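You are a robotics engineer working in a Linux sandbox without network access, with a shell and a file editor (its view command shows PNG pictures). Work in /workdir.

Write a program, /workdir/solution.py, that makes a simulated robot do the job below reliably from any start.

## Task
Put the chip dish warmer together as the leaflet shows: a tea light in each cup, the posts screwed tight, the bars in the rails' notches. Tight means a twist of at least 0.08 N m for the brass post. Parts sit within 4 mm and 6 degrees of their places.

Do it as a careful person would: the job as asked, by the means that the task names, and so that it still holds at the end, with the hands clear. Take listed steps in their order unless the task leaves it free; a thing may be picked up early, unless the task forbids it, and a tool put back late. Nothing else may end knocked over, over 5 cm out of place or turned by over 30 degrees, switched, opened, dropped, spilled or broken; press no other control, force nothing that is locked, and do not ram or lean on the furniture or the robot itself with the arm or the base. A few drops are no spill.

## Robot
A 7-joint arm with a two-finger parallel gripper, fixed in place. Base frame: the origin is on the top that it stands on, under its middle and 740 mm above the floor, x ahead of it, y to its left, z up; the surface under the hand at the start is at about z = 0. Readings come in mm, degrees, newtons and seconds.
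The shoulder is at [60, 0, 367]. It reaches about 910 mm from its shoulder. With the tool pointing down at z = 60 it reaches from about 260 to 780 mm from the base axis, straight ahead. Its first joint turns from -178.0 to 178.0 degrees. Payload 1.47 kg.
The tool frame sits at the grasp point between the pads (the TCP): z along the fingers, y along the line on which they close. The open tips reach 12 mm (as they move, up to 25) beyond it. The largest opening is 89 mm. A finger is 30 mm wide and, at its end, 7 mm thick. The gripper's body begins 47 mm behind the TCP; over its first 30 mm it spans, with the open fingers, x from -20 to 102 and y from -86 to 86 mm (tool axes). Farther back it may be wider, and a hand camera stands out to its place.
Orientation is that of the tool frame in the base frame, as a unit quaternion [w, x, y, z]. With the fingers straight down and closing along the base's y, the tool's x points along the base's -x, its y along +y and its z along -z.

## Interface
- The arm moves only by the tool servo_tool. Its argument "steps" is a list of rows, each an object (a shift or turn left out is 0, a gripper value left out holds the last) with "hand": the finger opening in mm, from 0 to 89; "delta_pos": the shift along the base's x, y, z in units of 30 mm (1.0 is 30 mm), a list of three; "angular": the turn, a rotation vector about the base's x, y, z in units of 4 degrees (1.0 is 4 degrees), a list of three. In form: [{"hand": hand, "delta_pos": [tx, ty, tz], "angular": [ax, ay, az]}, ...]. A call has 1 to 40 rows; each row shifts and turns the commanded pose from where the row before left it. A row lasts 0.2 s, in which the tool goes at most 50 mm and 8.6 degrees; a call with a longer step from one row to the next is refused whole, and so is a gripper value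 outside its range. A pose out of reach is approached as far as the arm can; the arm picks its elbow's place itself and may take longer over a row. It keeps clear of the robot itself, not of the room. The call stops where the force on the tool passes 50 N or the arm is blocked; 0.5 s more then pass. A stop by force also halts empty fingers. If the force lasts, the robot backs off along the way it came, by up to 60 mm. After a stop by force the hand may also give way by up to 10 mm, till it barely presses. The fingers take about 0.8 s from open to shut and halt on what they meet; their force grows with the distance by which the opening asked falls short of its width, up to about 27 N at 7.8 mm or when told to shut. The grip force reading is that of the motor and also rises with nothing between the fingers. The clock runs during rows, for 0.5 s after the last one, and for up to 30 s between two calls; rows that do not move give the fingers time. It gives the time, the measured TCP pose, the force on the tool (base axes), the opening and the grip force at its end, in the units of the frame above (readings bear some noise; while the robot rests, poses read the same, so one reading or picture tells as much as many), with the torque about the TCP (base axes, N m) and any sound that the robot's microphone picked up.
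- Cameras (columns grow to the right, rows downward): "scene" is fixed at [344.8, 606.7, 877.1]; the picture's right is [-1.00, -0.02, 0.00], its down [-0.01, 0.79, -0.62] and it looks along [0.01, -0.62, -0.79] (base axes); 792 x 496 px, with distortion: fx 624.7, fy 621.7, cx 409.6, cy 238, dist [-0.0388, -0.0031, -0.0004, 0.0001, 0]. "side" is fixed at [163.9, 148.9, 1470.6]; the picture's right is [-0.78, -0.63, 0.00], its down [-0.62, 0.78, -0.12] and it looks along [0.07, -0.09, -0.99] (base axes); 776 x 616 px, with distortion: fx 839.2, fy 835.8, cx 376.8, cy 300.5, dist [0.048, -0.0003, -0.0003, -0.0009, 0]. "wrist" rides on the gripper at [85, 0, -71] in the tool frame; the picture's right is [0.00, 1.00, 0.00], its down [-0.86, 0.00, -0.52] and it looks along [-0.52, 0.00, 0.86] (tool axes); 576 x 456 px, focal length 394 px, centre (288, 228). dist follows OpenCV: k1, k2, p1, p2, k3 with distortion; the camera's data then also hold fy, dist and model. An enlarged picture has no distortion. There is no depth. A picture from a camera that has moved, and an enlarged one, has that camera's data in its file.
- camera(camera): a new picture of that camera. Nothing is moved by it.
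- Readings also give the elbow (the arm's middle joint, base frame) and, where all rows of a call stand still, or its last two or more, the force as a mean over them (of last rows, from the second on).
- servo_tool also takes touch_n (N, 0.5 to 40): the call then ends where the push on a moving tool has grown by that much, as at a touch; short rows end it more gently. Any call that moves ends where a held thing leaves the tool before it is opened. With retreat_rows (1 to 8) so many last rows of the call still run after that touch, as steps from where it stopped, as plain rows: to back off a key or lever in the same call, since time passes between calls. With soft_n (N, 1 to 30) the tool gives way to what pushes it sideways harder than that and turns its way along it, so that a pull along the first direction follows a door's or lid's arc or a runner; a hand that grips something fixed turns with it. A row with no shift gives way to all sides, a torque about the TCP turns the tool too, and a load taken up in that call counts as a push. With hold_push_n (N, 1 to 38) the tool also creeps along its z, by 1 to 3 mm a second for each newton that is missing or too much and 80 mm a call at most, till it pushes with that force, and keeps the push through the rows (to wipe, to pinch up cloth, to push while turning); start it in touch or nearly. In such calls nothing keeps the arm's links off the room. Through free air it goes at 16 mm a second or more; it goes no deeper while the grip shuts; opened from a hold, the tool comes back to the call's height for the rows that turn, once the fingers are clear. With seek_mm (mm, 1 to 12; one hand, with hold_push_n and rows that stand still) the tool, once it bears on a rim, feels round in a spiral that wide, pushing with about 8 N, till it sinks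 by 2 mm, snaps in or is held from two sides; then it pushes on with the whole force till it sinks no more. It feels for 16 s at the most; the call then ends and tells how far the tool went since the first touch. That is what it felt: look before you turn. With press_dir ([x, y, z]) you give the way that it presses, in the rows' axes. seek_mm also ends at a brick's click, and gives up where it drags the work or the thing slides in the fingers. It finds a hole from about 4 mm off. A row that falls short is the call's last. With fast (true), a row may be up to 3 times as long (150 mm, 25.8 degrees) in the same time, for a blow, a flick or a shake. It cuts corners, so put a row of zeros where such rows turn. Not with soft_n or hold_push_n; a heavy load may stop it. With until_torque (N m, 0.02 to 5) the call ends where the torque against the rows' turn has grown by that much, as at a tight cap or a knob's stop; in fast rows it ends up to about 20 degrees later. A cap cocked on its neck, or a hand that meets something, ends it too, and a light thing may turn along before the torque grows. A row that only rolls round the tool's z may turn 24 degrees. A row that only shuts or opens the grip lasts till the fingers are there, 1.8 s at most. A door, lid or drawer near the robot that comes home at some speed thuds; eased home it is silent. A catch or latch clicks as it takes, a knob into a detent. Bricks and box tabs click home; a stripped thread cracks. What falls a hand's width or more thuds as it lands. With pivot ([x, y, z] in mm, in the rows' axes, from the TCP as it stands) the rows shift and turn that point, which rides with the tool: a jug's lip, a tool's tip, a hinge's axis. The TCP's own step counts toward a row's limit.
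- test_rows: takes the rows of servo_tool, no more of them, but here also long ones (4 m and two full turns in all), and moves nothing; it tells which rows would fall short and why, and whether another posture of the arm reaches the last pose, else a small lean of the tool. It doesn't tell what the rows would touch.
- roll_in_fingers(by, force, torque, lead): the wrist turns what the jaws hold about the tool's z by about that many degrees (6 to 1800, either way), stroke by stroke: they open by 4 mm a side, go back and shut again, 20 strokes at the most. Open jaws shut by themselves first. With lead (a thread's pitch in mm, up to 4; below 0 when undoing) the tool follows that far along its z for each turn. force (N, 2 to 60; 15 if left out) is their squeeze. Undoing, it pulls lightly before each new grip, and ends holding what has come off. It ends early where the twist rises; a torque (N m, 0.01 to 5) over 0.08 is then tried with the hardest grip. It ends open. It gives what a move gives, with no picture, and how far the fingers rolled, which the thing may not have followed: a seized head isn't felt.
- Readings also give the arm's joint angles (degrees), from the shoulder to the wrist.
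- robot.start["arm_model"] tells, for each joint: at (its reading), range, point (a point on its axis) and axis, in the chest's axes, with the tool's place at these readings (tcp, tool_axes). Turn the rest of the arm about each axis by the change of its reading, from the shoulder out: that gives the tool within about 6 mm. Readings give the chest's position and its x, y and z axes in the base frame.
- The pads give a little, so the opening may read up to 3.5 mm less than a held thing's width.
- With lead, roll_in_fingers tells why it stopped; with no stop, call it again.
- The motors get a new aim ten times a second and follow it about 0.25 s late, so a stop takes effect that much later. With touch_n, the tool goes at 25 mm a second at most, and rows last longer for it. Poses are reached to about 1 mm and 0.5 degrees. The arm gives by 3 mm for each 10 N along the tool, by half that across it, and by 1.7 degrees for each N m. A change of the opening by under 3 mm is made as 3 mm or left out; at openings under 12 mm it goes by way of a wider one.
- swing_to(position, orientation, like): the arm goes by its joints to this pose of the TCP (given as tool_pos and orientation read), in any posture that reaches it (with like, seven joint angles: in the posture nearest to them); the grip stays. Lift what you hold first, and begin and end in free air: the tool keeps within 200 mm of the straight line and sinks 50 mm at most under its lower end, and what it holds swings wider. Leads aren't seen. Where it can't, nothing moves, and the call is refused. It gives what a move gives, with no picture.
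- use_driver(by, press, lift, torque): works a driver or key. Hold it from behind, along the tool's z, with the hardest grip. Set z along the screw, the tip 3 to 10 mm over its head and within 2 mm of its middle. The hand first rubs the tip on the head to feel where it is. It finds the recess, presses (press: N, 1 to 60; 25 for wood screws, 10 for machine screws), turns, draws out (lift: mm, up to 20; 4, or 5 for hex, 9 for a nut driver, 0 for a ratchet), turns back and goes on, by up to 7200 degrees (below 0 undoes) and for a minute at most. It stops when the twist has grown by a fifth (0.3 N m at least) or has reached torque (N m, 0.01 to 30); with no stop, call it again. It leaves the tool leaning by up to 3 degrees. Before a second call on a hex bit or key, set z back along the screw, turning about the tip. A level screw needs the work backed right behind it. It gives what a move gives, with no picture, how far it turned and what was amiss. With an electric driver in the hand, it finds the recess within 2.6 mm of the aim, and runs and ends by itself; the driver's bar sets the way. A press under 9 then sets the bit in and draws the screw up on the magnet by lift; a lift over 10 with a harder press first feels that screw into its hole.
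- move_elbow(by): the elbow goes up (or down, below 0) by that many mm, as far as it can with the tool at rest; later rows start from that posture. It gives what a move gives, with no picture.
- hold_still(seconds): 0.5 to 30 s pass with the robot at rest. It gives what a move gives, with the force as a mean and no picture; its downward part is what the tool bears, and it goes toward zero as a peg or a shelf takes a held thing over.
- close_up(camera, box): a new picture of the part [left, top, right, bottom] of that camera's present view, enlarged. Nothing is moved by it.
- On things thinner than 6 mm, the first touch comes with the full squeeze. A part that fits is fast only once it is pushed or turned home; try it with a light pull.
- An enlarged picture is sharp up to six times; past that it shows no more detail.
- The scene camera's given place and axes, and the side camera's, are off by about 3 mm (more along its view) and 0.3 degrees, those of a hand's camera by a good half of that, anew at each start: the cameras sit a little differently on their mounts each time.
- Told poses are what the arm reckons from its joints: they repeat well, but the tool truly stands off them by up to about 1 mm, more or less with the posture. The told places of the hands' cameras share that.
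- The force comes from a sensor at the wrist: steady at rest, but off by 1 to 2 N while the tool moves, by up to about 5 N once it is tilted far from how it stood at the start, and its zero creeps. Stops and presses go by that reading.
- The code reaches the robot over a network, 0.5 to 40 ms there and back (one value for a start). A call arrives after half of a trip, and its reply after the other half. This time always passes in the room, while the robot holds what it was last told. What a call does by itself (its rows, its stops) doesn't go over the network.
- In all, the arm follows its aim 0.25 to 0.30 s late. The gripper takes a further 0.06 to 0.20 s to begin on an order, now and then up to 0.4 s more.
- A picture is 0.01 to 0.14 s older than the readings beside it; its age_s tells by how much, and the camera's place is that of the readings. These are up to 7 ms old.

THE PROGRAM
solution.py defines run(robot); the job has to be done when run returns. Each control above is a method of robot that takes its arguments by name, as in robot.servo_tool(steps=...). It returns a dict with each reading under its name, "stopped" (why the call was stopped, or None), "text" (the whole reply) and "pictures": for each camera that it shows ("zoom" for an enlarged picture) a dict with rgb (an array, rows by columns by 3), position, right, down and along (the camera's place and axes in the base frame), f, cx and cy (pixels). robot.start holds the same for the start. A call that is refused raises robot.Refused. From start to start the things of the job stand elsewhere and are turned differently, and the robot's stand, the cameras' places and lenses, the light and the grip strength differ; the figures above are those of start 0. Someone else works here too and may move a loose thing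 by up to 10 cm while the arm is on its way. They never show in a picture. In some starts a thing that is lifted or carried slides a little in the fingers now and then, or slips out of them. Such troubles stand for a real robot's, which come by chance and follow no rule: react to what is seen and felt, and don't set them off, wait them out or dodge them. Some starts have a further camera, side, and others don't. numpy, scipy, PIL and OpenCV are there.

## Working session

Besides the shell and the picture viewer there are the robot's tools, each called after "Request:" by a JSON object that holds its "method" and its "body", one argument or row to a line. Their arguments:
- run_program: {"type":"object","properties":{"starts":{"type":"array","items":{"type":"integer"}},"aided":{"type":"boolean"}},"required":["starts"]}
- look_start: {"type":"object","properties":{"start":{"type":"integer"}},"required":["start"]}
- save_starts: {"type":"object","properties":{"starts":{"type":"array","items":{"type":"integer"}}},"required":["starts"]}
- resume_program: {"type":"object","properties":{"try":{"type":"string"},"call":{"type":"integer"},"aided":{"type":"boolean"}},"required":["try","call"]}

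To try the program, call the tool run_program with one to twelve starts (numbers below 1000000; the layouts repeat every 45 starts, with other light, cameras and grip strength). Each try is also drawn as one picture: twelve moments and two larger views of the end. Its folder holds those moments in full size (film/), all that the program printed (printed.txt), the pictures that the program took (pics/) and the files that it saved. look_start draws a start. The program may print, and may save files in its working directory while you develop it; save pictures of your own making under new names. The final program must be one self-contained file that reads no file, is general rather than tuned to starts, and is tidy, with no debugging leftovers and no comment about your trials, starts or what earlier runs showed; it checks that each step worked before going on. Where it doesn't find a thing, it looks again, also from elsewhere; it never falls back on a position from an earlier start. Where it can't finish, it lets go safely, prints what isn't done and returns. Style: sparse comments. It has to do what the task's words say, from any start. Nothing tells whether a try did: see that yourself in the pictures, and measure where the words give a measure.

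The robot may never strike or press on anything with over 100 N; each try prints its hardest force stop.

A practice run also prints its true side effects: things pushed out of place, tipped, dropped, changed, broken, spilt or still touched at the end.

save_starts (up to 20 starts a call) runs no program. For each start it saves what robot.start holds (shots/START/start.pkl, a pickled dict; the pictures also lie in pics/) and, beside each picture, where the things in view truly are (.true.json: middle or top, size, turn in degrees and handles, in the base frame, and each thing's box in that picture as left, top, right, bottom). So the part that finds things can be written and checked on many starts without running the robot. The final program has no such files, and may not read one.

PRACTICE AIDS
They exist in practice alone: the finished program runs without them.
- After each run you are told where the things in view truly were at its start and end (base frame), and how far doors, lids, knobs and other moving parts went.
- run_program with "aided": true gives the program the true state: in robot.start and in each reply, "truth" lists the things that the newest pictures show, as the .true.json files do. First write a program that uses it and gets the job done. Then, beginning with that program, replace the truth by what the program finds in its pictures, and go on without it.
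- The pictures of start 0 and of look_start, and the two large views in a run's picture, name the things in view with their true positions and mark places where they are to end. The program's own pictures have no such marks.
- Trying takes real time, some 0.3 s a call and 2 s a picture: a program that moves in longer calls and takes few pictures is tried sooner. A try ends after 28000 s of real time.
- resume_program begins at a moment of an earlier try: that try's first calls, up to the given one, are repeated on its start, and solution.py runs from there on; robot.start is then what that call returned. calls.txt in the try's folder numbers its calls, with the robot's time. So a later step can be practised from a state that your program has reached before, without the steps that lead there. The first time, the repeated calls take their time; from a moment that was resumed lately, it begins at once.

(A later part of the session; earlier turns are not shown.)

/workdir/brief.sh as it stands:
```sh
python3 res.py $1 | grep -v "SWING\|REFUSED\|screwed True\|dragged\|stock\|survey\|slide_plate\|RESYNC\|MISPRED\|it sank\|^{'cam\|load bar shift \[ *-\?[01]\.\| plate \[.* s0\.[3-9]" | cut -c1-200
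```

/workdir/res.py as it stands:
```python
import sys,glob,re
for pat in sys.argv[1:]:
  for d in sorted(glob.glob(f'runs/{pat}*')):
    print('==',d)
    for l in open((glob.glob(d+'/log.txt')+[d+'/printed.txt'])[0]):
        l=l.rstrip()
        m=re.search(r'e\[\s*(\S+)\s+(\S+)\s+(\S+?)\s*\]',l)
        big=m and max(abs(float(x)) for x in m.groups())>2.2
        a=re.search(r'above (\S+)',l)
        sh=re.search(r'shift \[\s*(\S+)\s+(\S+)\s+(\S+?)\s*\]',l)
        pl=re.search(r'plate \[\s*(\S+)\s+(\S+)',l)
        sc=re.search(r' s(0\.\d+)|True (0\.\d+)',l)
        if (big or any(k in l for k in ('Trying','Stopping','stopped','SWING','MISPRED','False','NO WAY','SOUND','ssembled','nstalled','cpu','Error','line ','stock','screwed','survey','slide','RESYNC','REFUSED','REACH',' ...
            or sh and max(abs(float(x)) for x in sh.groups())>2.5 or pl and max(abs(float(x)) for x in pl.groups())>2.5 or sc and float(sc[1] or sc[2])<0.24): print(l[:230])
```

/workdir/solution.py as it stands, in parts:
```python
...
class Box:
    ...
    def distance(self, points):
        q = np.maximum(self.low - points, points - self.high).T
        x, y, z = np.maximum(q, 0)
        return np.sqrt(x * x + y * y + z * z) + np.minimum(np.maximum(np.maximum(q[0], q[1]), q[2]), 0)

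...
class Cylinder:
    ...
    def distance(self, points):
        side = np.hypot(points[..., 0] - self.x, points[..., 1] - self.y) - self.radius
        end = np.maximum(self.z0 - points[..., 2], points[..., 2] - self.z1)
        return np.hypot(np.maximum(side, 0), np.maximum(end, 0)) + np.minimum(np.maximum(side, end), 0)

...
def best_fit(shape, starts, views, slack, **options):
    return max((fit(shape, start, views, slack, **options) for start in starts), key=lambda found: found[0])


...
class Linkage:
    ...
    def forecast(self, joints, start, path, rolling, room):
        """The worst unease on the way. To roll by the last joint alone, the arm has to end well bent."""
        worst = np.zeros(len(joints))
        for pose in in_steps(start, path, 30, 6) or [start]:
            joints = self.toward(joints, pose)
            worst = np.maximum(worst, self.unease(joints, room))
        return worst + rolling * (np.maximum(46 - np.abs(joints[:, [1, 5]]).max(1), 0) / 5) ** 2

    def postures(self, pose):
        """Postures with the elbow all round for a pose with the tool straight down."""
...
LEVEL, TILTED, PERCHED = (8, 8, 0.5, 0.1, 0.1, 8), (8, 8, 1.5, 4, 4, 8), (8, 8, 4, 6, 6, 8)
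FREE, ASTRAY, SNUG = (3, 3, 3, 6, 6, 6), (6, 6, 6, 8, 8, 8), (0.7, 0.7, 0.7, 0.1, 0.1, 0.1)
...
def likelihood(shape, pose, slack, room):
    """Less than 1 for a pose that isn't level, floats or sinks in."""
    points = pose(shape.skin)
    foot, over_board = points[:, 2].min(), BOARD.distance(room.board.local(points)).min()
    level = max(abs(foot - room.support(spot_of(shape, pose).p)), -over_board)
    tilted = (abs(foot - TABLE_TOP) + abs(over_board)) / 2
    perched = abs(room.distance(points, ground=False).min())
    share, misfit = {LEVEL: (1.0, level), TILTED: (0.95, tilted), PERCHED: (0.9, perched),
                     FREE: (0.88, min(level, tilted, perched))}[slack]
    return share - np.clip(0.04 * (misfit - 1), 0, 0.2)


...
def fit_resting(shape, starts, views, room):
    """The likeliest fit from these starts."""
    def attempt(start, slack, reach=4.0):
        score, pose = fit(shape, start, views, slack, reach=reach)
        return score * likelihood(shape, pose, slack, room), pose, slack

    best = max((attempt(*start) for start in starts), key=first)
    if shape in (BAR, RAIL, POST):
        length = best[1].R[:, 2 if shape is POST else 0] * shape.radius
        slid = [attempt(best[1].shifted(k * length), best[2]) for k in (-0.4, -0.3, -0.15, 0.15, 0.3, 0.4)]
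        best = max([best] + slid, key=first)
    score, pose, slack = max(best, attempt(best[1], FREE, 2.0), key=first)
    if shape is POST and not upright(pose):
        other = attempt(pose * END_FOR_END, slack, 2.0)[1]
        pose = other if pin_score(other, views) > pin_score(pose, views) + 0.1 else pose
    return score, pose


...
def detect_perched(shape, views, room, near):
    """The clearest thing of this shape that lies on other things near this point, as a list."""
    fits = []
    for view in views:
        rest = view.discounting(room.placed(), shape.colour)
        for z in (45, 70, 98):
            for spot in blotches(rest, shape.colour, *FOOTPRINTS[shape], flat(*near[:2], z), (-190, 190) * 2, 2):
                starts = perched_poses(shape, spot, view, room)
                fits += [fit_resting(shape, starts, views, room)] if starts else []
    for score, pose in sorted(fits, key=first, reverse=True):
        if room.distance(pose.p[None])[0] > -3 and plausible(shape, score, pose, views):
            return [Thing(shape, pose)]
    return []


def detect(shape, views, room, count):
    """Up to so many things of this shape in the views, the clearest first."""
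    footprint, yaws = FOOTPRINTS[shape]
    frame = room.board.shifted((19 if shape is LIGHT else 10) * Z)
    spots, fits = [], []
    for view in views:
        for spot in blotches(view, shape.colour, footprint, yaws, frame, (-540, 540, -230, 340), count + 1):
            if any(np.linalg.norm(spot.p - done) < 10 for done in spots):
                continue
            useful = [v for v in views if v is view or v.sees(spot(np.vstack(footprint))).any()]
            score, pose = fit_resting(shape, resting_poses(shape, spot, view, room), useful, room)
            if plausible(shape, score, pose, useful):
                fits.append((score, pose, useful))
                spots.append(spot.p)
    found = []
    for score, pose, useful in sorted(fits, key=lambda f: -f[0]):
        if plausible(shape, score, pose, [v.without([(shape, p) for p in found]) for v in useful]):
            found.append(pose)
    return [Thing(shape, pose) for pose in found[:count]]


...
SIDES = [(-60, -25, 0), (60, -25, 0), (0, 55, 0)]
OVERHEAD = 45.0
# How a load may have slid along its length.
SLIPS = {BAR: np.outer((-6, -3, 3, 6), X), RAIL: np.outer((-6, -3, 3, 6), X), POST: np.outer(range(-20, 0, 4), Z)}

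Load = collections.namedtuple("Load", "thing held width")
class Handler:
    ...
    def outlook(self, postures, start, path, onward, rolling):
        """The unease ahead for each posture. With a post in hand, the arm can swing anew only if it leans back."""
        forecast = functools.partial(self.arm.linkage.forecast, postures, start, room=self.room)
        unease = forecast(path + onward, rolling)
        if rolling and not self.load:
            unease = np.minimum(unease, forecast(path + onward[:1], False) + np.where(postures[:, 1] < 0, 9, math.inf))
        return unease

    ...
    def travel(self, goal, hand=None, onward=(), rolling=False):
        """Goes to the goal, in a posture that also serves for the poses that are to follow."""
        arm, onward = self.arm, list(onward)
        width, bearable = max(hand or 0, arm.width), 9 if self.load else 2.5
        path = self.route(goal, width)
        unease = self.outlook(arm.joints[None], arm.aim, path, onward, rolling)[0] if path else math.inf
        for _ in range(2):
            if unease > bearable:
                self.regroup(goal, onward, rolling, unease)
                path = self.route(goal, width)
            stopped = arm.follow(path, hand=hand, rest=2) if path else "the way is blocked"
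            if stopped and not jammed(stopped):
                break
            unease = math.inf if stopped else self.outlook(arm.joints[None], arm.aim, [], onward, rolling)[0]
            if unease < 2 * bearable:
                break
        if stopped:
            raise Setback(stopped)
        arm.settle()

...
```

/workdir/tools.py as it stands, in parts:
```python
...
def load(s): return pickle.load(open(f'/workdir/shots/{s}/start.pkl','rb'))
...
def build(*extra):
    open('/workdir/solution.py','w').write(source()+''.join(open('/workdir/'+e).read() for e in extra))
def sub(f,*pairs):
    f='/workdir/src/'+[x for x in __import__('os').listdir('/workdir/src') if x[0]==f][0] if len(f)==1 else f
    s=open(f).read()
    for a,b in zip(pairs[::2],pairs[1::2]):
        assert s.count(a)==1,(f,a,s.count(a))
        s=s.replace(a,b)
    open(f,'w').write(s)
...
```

```bash
cd /workdir; sh brief.sh 063 | head -90; awk -F'#' '{n=$2+0} n>=125 && n<=200' runs/063_start231/log.txt | cut -c1-260 | head -50
```

```text
== runs/063_start225
  #47 above 2.8 F [ 0.1 -0.4  0. ] J [  69.  -39. -115.  160.  -89.   35.  112.]
  #152 servo_tool stopped: stopped in row 4: the held thing left the tool; the commanded pose is now the measured one [0.0, -0.2, -0.4]
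Trying again: stopped in row 4: the held thing left the tool; the commanded pose is now the measured one.
All assembled.
== runs/063_start231
  #31 load cup shift [ 0.4 -0.1  5.8] [ 0.1  0.3 -0. ]  w 44.8 s0.54 f0.99
  #123 load post shift [ 0.2 -0.  20.5] [ 0.  -0.3 -0. ]  w 22.0 s0.52 f0.91
  #147 screwed False -167:0.01 240:0.02 -238:0.01 240:0.01 -240:0.00 240:0.01 -241:0.00 240:0.02 -240:0.01 240:-0.03!J23 6:0.06 6:0.04 6:0.06 6:0.06 6:0.04 6:0.04 6:0.06 6:0.06 -23:0.01 [-96.  56.  80
Trying again: the post won't tighten.
  #270 SOUND ['heard: thud']
  #270 servo_tool stopped: stopped in row 8: the held thing left the tool; the commanded pose is now the measured one [-0.1, 0.2, 0.3]
Trying again: stopped in row 8: the held thing left the tool; the commanded pose is now the measured one.
All assembled.
== runs/063_start232
  #217 servo_tool stopped: stopped in row 4: the held thing left the tool; the commanded pose is now the measured one [0.3, -0.3, 0.1]
Trying again: stopped in row 4: the held thing left the tool; the commanded pose is now the measured one.
  #327 above 16.1 F [ 0.4 -0.1 -1.9] J [ 15. -68. -98. 169. -61.  56. 102.]
  #341 above 7.8 F [ 0.3 -0.3 -1.8] J [ 41. -52. -88. 164. -76.  55.  45.]
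  #350 servo_tool stopped: stopped in row 1: the held thing left the tool; the commanded pose is now the measured one [0.5, -0.4, -0.1]
Trying again: stopped in row 1: the held thing left the tool; the commanded pose is now the measured one.
  #364 seated bar False 0.11 f0.72 [-1.2 -0.5  0.3] [ 0.6 -1.7 -1. ]
  #388 above 8.9 F [ 0.3 -0.3 -2. ] J [ 42. -59. -90. 154. -69.  70.  35.]
All assembled.
== runs/063_start234
Trying again: the cup is not where it was.
  #334 above 14.0 F [ 0.1 -0.3 -2.4] J [ 14. -63. -98. 169. -58.  53.  98.]
  #348 above 7.7 F [ 0.5 -0.1 -2.4] J [ 38. -47. -88. 164. -74.  50.  42.]
All assembled.
== runs/063_start238
  #36 above 2.1 F [-0.4  0.3  0.4] J [  57.  -40. -116.  158.  -87.   35.   63.]
  #122 servo_tool stopped: stopped in row 5: the held thing left the tool; the commanded pose is now the measured one [0.4, 0.0, -0.1]
Trying again: stopped in row 5: the held thing left the tool; the commanded pose is now the measured one.
Trying again: the rail is not where it was.
  #396 above 2.1 F [ 0.7  0.6 -1.7] J [ 72. -38. -93. 156. -54.  48.  54.]
All assembled.
== runs/063_start239
  #168 above 8.1 F [ 0.2  0.1 -1.7] J [ 75. -45. -97. 167. -84.  45.  57.]
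  #284 servo_tool stopped: stopped in row 4: the held thing left the tool; the commanded pose is now the measured one [0.2, 0.3, 0.1]
Trying again: stopped in row 4: the held thing left the tool; the commanded pose is now the measured one.
All assembled.
== runs/063_start240
Trying again: the cup is not where it was.
All assembled.
== runs/063_start242
  #178 above 8.3 F [ 0.5 -0.5 -1.6] J [ 73. -60. -97. 167. -90.  59.  60.]
  #259 above 9.8 F [-0.2 -0.9 -0.2] J [ 18. -45. -96. 169. -85.  45.  67.]
  #313 seated bar True 0.23 f0.99 [-1.5  0.3  0. ] [-0.2  1.1  0.2]
  #324 above 2.8 F [-0.2 -0.2 -1.5] J [ 51. -33. -87. 165. -64.  37.  50.]
All assembled.
== runs/063_start243
  #123 load post shift [11.7  0.3 16.4] [-0.   0.3  0. ]  w 21.1 s0.55 f0.89
  #125 above 5.3 F [-0.4  0.5  0.2] J [-14.  53.  44. 104. -28.  74.  30.]
  #367 servo_tool stopped: stopped in row 5: the held thing left the tool; the commanded pose is now the measured one [-0.8, -1.1, 0.4]
Trying again: stopped in row 5: the held thing left the tool; the commanded pose is now the measured one.
  #376 seated bar False 0.13 f0.66 [ 0.3  0.3 -0.4] [-1.6 -0.4  0.1]
All assembled.
== runs/063_start247
Trying again: no way to take the post.
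  #308 load rail shift [-0.2  0.4  0.1] [-0.1  0.  -0.2]  w 22.0 s0.22 f0.11
  #311 above 15.1 F [ 0.   0.2 -0.8] J [ 15. -68. -99. 169. -62.  56. 101.]
All assembled.
== runs/063_start251
Trying again: the post is not where it was.
All assembled.
== runs/063_start252
  #163 load post shift [ 2.7 -0.   3.1] [-0. -0.  0.]  w 21.6 s0.22 f0.81
  #165 above -2.8 F [ 0.   0.5 -1.7] J [  3.  49.  18. 100. -11.  73.  12.]
All assembled.
  #128 above 0.1 F [ 0.7  0.3 -2.8] J [-95.  54.  79. 149. -78.  54.  47.]
  #147 screwed False -167:0.01 240:0.02 -238:0.01 240:0.01 -240:0.00 240:0.01 -241:0.00 240:0.02 -240:0.01 240:-0.03!J23 6:0.06 6:0.04 6:0.06 6:0.06 6:0.04 6:0.04 6:0.06 6:0.06 -23:0.01 [-96.  56.  80. 149. -79.  57.  47.] elbow 521
  #156 plate [ 1.1 -0.2 -0. ] 0.15 s0.42 f0.98
-- #156 t=295 recover
  #158 refit post  s0.50 f0.87 
  #168 screwed True -169:0.00 240:-0.05!J-117 6:0.12 6:0.15 6:0.23 149:0.01 [-93.  59.  75. 148. -85.  56.  50.] elbow 506
  #170 seated post True 0.51 f0.89 [-1.6 -0.5  0.6] [ 0.1 -0.3 -0. ] 
  #172 refit post  s0.48 f0.98 pin 0.62
  #174 refit post  s0.48 f0.90 s0.45 f0.98 pin 0.57
  #176 picked post at [359. 115.  21.] lean -35 twist 35 w 21.7 Fz -1.2
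  #178 load post shift [-0.2  0.2  0. ] [ 0. -0.  0.]  w 21.7 s0.41 f0.97
  #180 above -0.1 F [-0.3  0.   1.2] J [ -38.   64.   57.  149. -127.  103.  158.]
-- #181 t=340 set down
  #183 SWING True [-66.  62. 122. 155. -89. 117. 132.] -> [ 83. -64. -59. 138. -50.  89.  45.] off 3.0 4s w37
  #185 refit post  s0.53 f0.94 
  #187 picked post at [448.  19.  43.] lean -0 twist -3 w 22.0 Fz -1.3
  #189 load post shift [ 0.6 -0.   0.2] [-0.  -0.1  0. ]  w 22.0 s0.47 f0.85
  #189 plate [-0.7  0.   0. ] -0.21 s0.49 f0.99
  #191 above -0.2 F [ 0.8  0.3 -3.1] J [  74.  -61. -100.  167.  -93.   59.   53.]
```

```bash
cd /workdir && awk -F'#' '{n=$2+0} n>=320 && n<=352' runs/063_start232/log.txt | cut -c1-260 | head -40; sed -n '322,352p' runs/063_start232/calls.txt | cut -c1-260; cat dev_hook.py | head -120
```

```text
  #320 picked rail at [ 169. -380.   18.] lean -30 twist -60 w 22.1 Fz -1.8
  #322 load rail shift [1.9 0.1 0.5] [-0.1  0.1 -0.1]  w 22.1 s0.31 f0.10
  #322 plate [ 1.2 -0.5  0. ] -0.15 s0.78 f0.98
  #327 above 16.1 F [ 0.4 -0.1 -1.9] J [ 15. -68. -98. 169. -61.  56. 102.]
  #328 servo_tool stopped: stopped in row 3: it sank and bears again, or is held from two sides; the commanded pose is now the measured o [0.3, -0.4, -2.0]
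  #330 seated rail True 0.44 f0.45 [ 0.2 -0.2  0.2] [-0.5 -0.3 -0.1] 
-- #330 t=677 insert
  #332 refit bar  s0.56 f0.95 
  #334 picked bar at [  20. -270.   18.] lean -0 twist 54 w 9.9 Fz -2.2
  #336 load bar shift [ 0.4 -0.1  0. ] [-0.  -0.1 -0. ]  w 9.9 s0.26 f1.00
  #336 plate [-1.1  1.1 -0. ] 0.23 s0.45 f0.98
  #341 above 7.8 F [ 0.3 -0.3 -1.8] J [ 41. -52. -88. 164. -76.  55.  45.]
  #344 seated bar True 0.29 f0.99 [-0.1  1.   0.7] [-0.1 -0.2 -1.2] 
-- #344 t=714 insert
  #346 refit bar  s0.57 f0.95 
  #349 picked bar at [ -19. -309.   18.] lean -0 twist 59 w 10.4 Fz -0.3
  #350 servo_tool stopped: stopped in row 1: the held thing left the tool; the commanded pose is now the measured one [0.5, -0.4, -0.1]
322 665.5 s camera
323 667.3 s servo_tool
324 668.0 s servo_tool
325 668.8 s servo_tool
326 669.5 s servo_tool
327 670.7 s servo_tool
328 675.4 s servo_tool
329 677.3 s servo_tool
330 677.4 s camera
331 681.0 s servo_tool
332 681.0 s camera
333 683.9 s servo_tool
334 685.6 s servo_tool
335 688.8 s servo_tool
336 688.9 s camera
337 690.6 s servo_tool
338 691.3 s servo_tool
339 692.1 s servo_tool
340 692.8 s servo_tool
341 694.1 s servo_tool
342 711.9 s servo_tool
343 714.5 s servo_tool
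344 714.5 s camera
345 717.5 s servo_tool
346 717.5 s camera
347 720.2 s servo_tool
348 721.0 s servo_tool
349 722.7 s servo_tool
350 723.6 s servo_tool
351 724.8 s servo_tool
352 725.7 s servo_tool

# ---- development hooks
import pickle, time as _time, traceback, builtins
LOGF=[]
def print(*a,**k):
    if SPY is None: return builtins.print(*a,**k)
    if not LOGF: LOGF.append(open('log.txt','a',buffering=1))
    builtins.print(*a,file=LOGF[0])
    if str(a[0])[:6] in ('Trying','Stoppi','All as','Not in'): builtins.print(f'#{SPY.n}',*a)
NAME={'candle cup':CUP,'tea light':LIGHT,'brass post':POST,'notched rail':RAIL,'grid bar':BAR}
BYNAME={s.name:s for s in COUNTS}
class Spy:
    def __init__(s,r): s.r=r; s.start=r.start; s.Refused=r.Refused; s.n=globals().get('CALL0',0); s.truth=r.start.get('truth'); s.t=r.start.get('time',0)
    def __getattr__(s,k):
        f=getattr(s.r,k)
        def g(**kw):
            w0=_time.time(); t0=s.t
            try: r=f(**kw)
            except s.Refused as e: print(f'  #{s.n} REFUSED',k,str(e)[:250]); raise
            if any('out of reach' in q for q in r): print(f'  #{s.n+1} REACH',np.round(r['joint angles']),r['elbow'],[l for l in r['text'].split(chr(10)) if 'out of reach' in l][0][:250])
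            s.n+=1; s.t=r.get('time',s.t); c=COST.setdefault(k,[0,0,0]); c[0]+=1; c[1]+=s.t-t0; c[2]+=_time.time()-w0
            if k=='roll_in_fingers': print(f'  #{s.n} roll',r.get('fingers rolled'),r.get('strokes'),r['tool_pos'],r['wrist_torque'],np.round(r['joint angles']))
            if 'sound' in str(r.get('text')) or 'hear' in str(r.get('text')): print(f'  #{s.n} SOUND',[l for l in r['text'].split(chr(10)) if 'sound' in l or 'hear' in l])
            if r.get('truth'): s.truth=r['truth']
            if r.get('stopped') and "row's line" not in r['stopped'] and 'torque grew' not in r['stopped']: print(f'  #{s.n} {k} stopped:',r['stopped'][:110],r.get('wrist_force'))
            return r
        return g
COST={}; SPY=None; SHOTS=[]
ARM0={'arm_model': {'at': [83.47, -43.63, -62.46, 126.07, -38.42, 80.31, -143.16], 'range': [[-175.0, 175.0], [-116.0, 118.0], [-175.0, 175.0], [-3.0, 181.0], [-175.0, 175.0], [-95.0, 178.0], [-175.0, 175.0]], 'point': [[60.0, 0.0, 0.0], [60.0, 0.0, 0.0], [37.0, -200.9, 212.1], [85.3, -188.7, 228.9], [392.5, -18.7, 231.1], [392.5, -18.7, 231.1], [453.4, 26.8, 134.1]], 'axis': [[0.0, 0.0, 1.0], [-0.9935, 0.1137, 0.0], [-0.0784, -0.6855, 0.7238], [-0.3865, 0.6902, 0.6118], [0.789, 0.591, -0.1683], [-0.5996, 0.8003, -0.001], [0.0006, -0.0008, -1.0]], 'slides': [False, False, False, False, False, False, False], 'tcp': [453.5, 26.7, -15.7], 'tool_axes': [[-1.0, 0.0, -0.0006], [0.0, 1.0, -0.0008], [0.0006, -0.0008, -1.0]]}, 'chest position': [0.1, -0.0, 367.0]}
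def err(shape,pose):
    T=[t for t in (SPY.truth or []) if NAME.get(t['name']) is shape]
    if not T: return ''
    t=min(T,key=lambda t:np.linalg.norm(t['centre']-pose.p))
    return f"e{(pose.p-t['centre']).round(1)} tilt {angle_between(pose.R[:,2],Z):.0f}/{t['tilt']}"
def overlay(view,items,label):
    im=np.ascontiguousarray((255*(view.rgb/255.)**.7).astype(np.uint8))
    for sh,pose in items:
        for u,v in view.project(outline(sh,pose,view)[0]): cv2.circle(im,(int(u+.5),int(v+.5)),0,(0,255,255),-1)
    cv2.putText(im,f'{SPY.n} {label}',(4,16),0,.55,(255,0,255),2)
    cv2.imwrite(f'o{SPY.n:04d}_{len(SHOTS)}.jpg',im[:,:,::-1],[1,93]); SHOTS.append(1)
def snapshot(job,label):
    r=job.room; P=lambda p: None if p is None else (p.p.tolist(),p.R.tolist())
    st=dict(call=SPY.n,plate=P(r.plate.pose),board=P(r.board),mount=P(job.arm.mount),aim=P(job.arm.aim),
        things=[(t.shape.name,P(t.pose),P(t.seat)) for t in r.things],load=job.load and (r.things.index(job.load[0]),P(job.load[1]),job.load[2]))
    pickle.dump(st,open(f'state{SPY.n}.pkl','wb')); print(f'-- #{SPY.n} t={SPY.t:.0f} {label}')
def restore(robot,st):
    P=lambda p: None if p is None else Pose(*p)
    if 'arm_model' not in robot.start: robot.start=dict(robot.start,**ARM0)
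    if 'wrist' not in (robot.start.get('pictures') or {}):
        robot.start=dict(robot.start); robot.start['pictures']={'wrist':dict(position=[0,0,0],right=X,down=Y,along=Z)}
    job=Job(robot); job.room=r=Room(P(st['plate'])); r.board=P(st['board']); job.arm.mount=P(st['mount']); job.arm.aim=P(st['aim'])
    for n,p,s in st['things']:
        t=Thing(BYNAME[n],P(p)); t.seat=s and min((q for sh,q in SEATS if sh is t.shape),key=lambda q:np.linalg.norm(q.p-s[0])); r.things.append(t)
    if st['load']: job.load=Load(r.things[st['load'][0]],P(st['load'][1]),(*st['load'],22)[2])
    return job
def after(cls,name,post):
    f=getattr(cls,name)
    def g(self,*a,**k):
        r=f(self,*a,**k); post(self,r,*a); return r
    setattr(cls,name,g)
LAST={}; INDEX=[]
def _index(s,r):
    INDEX.append(dict(call=SPY.n,tool=(r[1].p,r[1].R),width=r[2],mount=(s.mount.p,s.mount.R),truth=SPY.truth,pic={k:(cv2.imencode('.png',v)[1] if k=='rgb' else v) for k,v in r[0].items()}))
    pickle.dump(INDEX[-1],open(f'view{SPY.n:04d}.pkl','wb'))
after(Arm,'picture',_index)
after(Handler,'look',lambda s,r: LAST.update(view=r))
def sf(sh,p,v): return f's{fit(sh,p,[v],(.05,)*6,reach=.6)[0]:.2f} f{filled(sh,p,[v])[0]:.2f}'
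def _refit(s,r,t,vs): print(f'  #{SPY.n} refit',t.shape.name,err(t.shape,t.pose),*[sf(t.shape,t.pose,v) for v in vs],f'pin {pin_score(t.pose,vs):.2f}' if t.shape is POST and not upright(t.pose) else ''); overlay(vs[0],[(t.shape,t.pose)],'refit')
after(Handler,'refit',_refit)
_rl=Handler.refit_load
def _refit_load(s,view):
    h0=s.load[1]; _rl(s,view); t,h,_=s.load
    print(f'  #{SPY.n} load',t.shape.name,'shift',(h.p-h0.p).round(1),turn_vector(h.R@h0.R.T).round(1),err(t.shape,s.arm.tool*h),'w',s.arm.width,sf(t.shape,s.arm.tool*h,view))
    overlay(view,[(t.shape,s.arm.tool*h),(PLATE_FACE,s.room.plate.pose)],'load')
Handler.refit_load=_refit_load
def _fp(s,r,view,*a):
    print(f'  #{SPY.n} plate',s.room.plate.pose.local(r.p).round(1),round(heading(r.R[:,0])-heading(s.room.plate.pose.R[:,0]),2),sf(PLATE_FACE,r,view.without(s.room.placed([s.room.plate]))))
    if not s.load: overlay(view,[(PLATE_FACE,r)],'plate')
after(Handler,'fit_plate',_fp)
after(Handler,'lower',lambda s,r,*a: print(f'  #{SPY.n} above {r:.1f} F',s.arm.force,'J',np.round(s.arm.reply['joint angles'])))
_sw=Arm.swing
def _swing(s,goal,like):
    j,t=s.joints,SPY.t; r=_sw(s,goal,like); print(f'  #{SPY.n} SWING',r,j.round(),'->',s.joints.round(),'off',np.abs(s.joints-like).max().round(),f'{SPY.t-t:.0f}s w{s.width:.0f}'); return r
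Arm.swing=_swing
_fo=Arm.follow
def _follow(s,path,*a,**k):
    q=s.joints[None]
    for p in in_steps(s.aim,path,30,6): q=s.linkage.toward(q,p)
    j=s.joints; r=_fo(s,path,*a,**k)
    if np.abs(q[0]-s.joints).max()>15 and not r: print(f'  #{SPY.n} MISPREDICT',j.round(),'->',s.joints.round(),'foreseen',q[0].round())
    return r
Arm.follow=_follow
after(Handler,'pick',lambda s,r,t,*a: print(f'  #{SPY.n} picked {t.shape.name} at {t.pose.p.round()} lean {math.degrees(math.asin(s.arm.tool.R[2,0])):.0f} twist {twist_of(s.arm.tool):.0f} w {s.arm.width} Fz {s.arm.force[2]}'))
after(Handler,'set_down',lambda s,r,*a: snapshot(s,'set down'))
for _n in ('survey','slide_plate','insert','recover'): after(Job,_n,lambda s,r,*a,_n=_n: s.room and snapshot(s,_n))
after(Handler,'take_stock',lambda s,r,vs: (print('  stock',[(t.shape.name[:3],*t.pose.p.round().astype(int).tolist()) for t in s.room.things if not t.seat] if len(vs)==1 else len(s.room.things)),[overlay(v,s.room.placed(),'stock') for v in vs]))
_st=Arm.settle
def _settle(s):
    if not s.tool.near(s.aim,2,1.2): print(f'  #{SPY.n} RESYNC',(s.tool.p-s.aim.p).round(1),turn_vector(s.tool.R@s.aim.R.T).round(1),np.round(s.joints))
    _st(s)
Arm.settle=_settle
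after(Job,'drag',lambda s,r,*a: print(f'  #{SPY.n} dragged',a))
ROLLS=[]
after(Arm,'roll',lambda s,r,by,*a: ROLLS.append(f"{by:.0f}:{s.torque[2]:.2f}"+(f"!J{s.joints[6]:.0f}" if r else '')))
after(Job,'screw',lambda s,r: (print(f"  #{SPY.n} screwed",r,' '.join(ROLLS),np.round(s.arm.joints),'elbow',round(s.arm.reply['elbow'][2])),ROLLS.clear()))
def _verify(s,r,sh,seat,v):
    p=s.room.plate.pose*seat; sc,q=fit(sh,p,[v],(3,3,3,4,4,4),reach=3)
    print(f'  #{SPY.n} seated',sh.name,r,f'{sc:.2f} f{filled(sh,q,[v])[0]:.2f}',p.local(q.p).round(1),turn_vector(p.R.T@q.R).round(1),err(sh,p)); overlay(v,[(sh,q)],'seated')
after(Job,'verify',_verify)
_run=run
def report(): print({k:np.round(v).tolist() for k,v in COST.items()},'cpu',round(_time.process_time()))
def run(robot): _run(spy(robot)); report()
def spy(robot):
    global SPY; SPY=Spy(robot); np.set_printoptions(suppress=True,linewidth=200); return SPY
```

```bash
cd /workdir && ls runs/063_start225 | grep -v "^o[0-9]\|^view\|^state" ; ls runs/063_start225/film | head -30; cat runs/063_start225/printed.txt | tail -5; du -sh runs; df -h . | tail -1
```

```text
calls.txt
film
film.png
log.txt
pics
printed.txt
solution.py
00_0s.png
01_49s.png
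02_79s.png
03_126s.png
04_161s.png
05_205s.png
06_258s.png
07_322s.png
08_402s.png
09_556s.png
10_686s.png
11_808s.png
#152 Trying again: stopped in row 4: the held thing left the tool; the commanded pose is now the measured one.
#386 All assembled.
8.0G	runs
/dev/vda        252G  9.9G   72G  13% /
```

```bash
cd /workdir && python3 - <<'E'
from tools import *
sub('g','''    perched = abs(room.distance(points, ground=False).min())
    share, misfit = {LEVEL: (1.0, level), TILTED: (0.95, tilted), PERCHED: (0.9, perched),
                     FREE: (0.88, min(level, tilted, perched))}[slack]''','''    propped = abs(room.distance(points, ground=False).min())
    share, misfit = {LEVEL: (1.0, level), TILTED: (0.95, tilted), PERCHED: (0.9, propped),
                     FREE: (0.88, min(level, tilted, propped))}[slack]''',
'sorted(fits, key=lambda f: -f[0])','sorted(fits, key=first, reverse=True)')
sub('d','key=lambda found: found[0])','key=first)')
sub('i','''OVERHEAD = 45.0
''','''OVERHEAD = 45.0
# The unease from which on another posture is sought, with an empty hand and with a load.
BEARABLE, BEARABLE_LOADED = 2.5, 9.0
''',
'''            unease = np.minimum(unease, forecast(path + onward[:1], False) + np.where(postures[:, 1] < 0, 9, math.inf))
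''','''            swing_later = np.where(postures[:, 1] < 0, BEARABLE_LOADED, math.inf)
            unease = np.minimum(unease, forecast(path + onward[:1], False) + swing_later)
''',
'9 if self.load else 2.5','BEARABLE_LOADED if self.load else BEARABLE')
E
python3 lint.py; python3 -c "from tools import *; build()"; python3 -m py_compile solution.py; wc solution.py; grep -n "open(\|print(" solution.py; grep -c '"""' solution.py; grep -n "#" solution.py | grep -v -- "-----"
```

```text
 1811 10779 87577 solution.py
1549:                print(f"Trying again: {setback}.")
1807:        print(f"Stopping: {trouble}.")
1811:    print(f"Not installed: {listed}." if missing else "All assembled.")
103
203:# From close by, the tops of a bar's heads show even against the dark plate.
216:# The board and what stands behind it are given in the frame of the plate as it is first seen.
253:# The open fingers as the wrist camera sees them; they tell how that camera sits on its mount.
305:# Each takes a pixel's log brightness, log red/green and log green/blue, and gives 0 to 1.
816:# How far a fit may stray along and about the axes.
844:        if shape is BAR and R[:, 2] @ outward < -0.5:  # it has tipped off the board, top first
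1044:                cost += TOO_HARD * (shape is RAIL and abs(offset) > 10)  # a last resort, to move it into the open
1227:# The unease from which on another posture is sought, with an empty hand and with a load.
1229:# How a load may have slid along its length.
1345:            if len(room.installed(RAIL)) == 2:  # they hide most of the plate's outline
1396:        roll = heading(pose.R[2]) - heading(thing.pose.R[2])  # keeps the same side uppermost
1402:        if thing.shape is POST and not upright(thing.pose):  # seen end on, its ends look alike
1429:            if thing.shape is BAR and 6 < arm.width < 19:  # it has rolled in the grip
1523:# How far over its seat each part is let go or begins to thread, and how far it is lowered into it before that.
1588:        for shape, seat in self.open_seats():  # one may have fallen right into a seat
1778:        if shape is LIGHT:  # it may be caught aslant on the cup's rim
1785:        sits = pose.near(home, 6, 9) if shape is LIGHT else pose.near(home, 4, 5)  # glare swells a tea light
```

```bash
cd /workdir && cp solution.py final_v1.py && md5sum solution.py
```

```text
88d0c65c2766b064608b325cc8e290a0  solution.py
```

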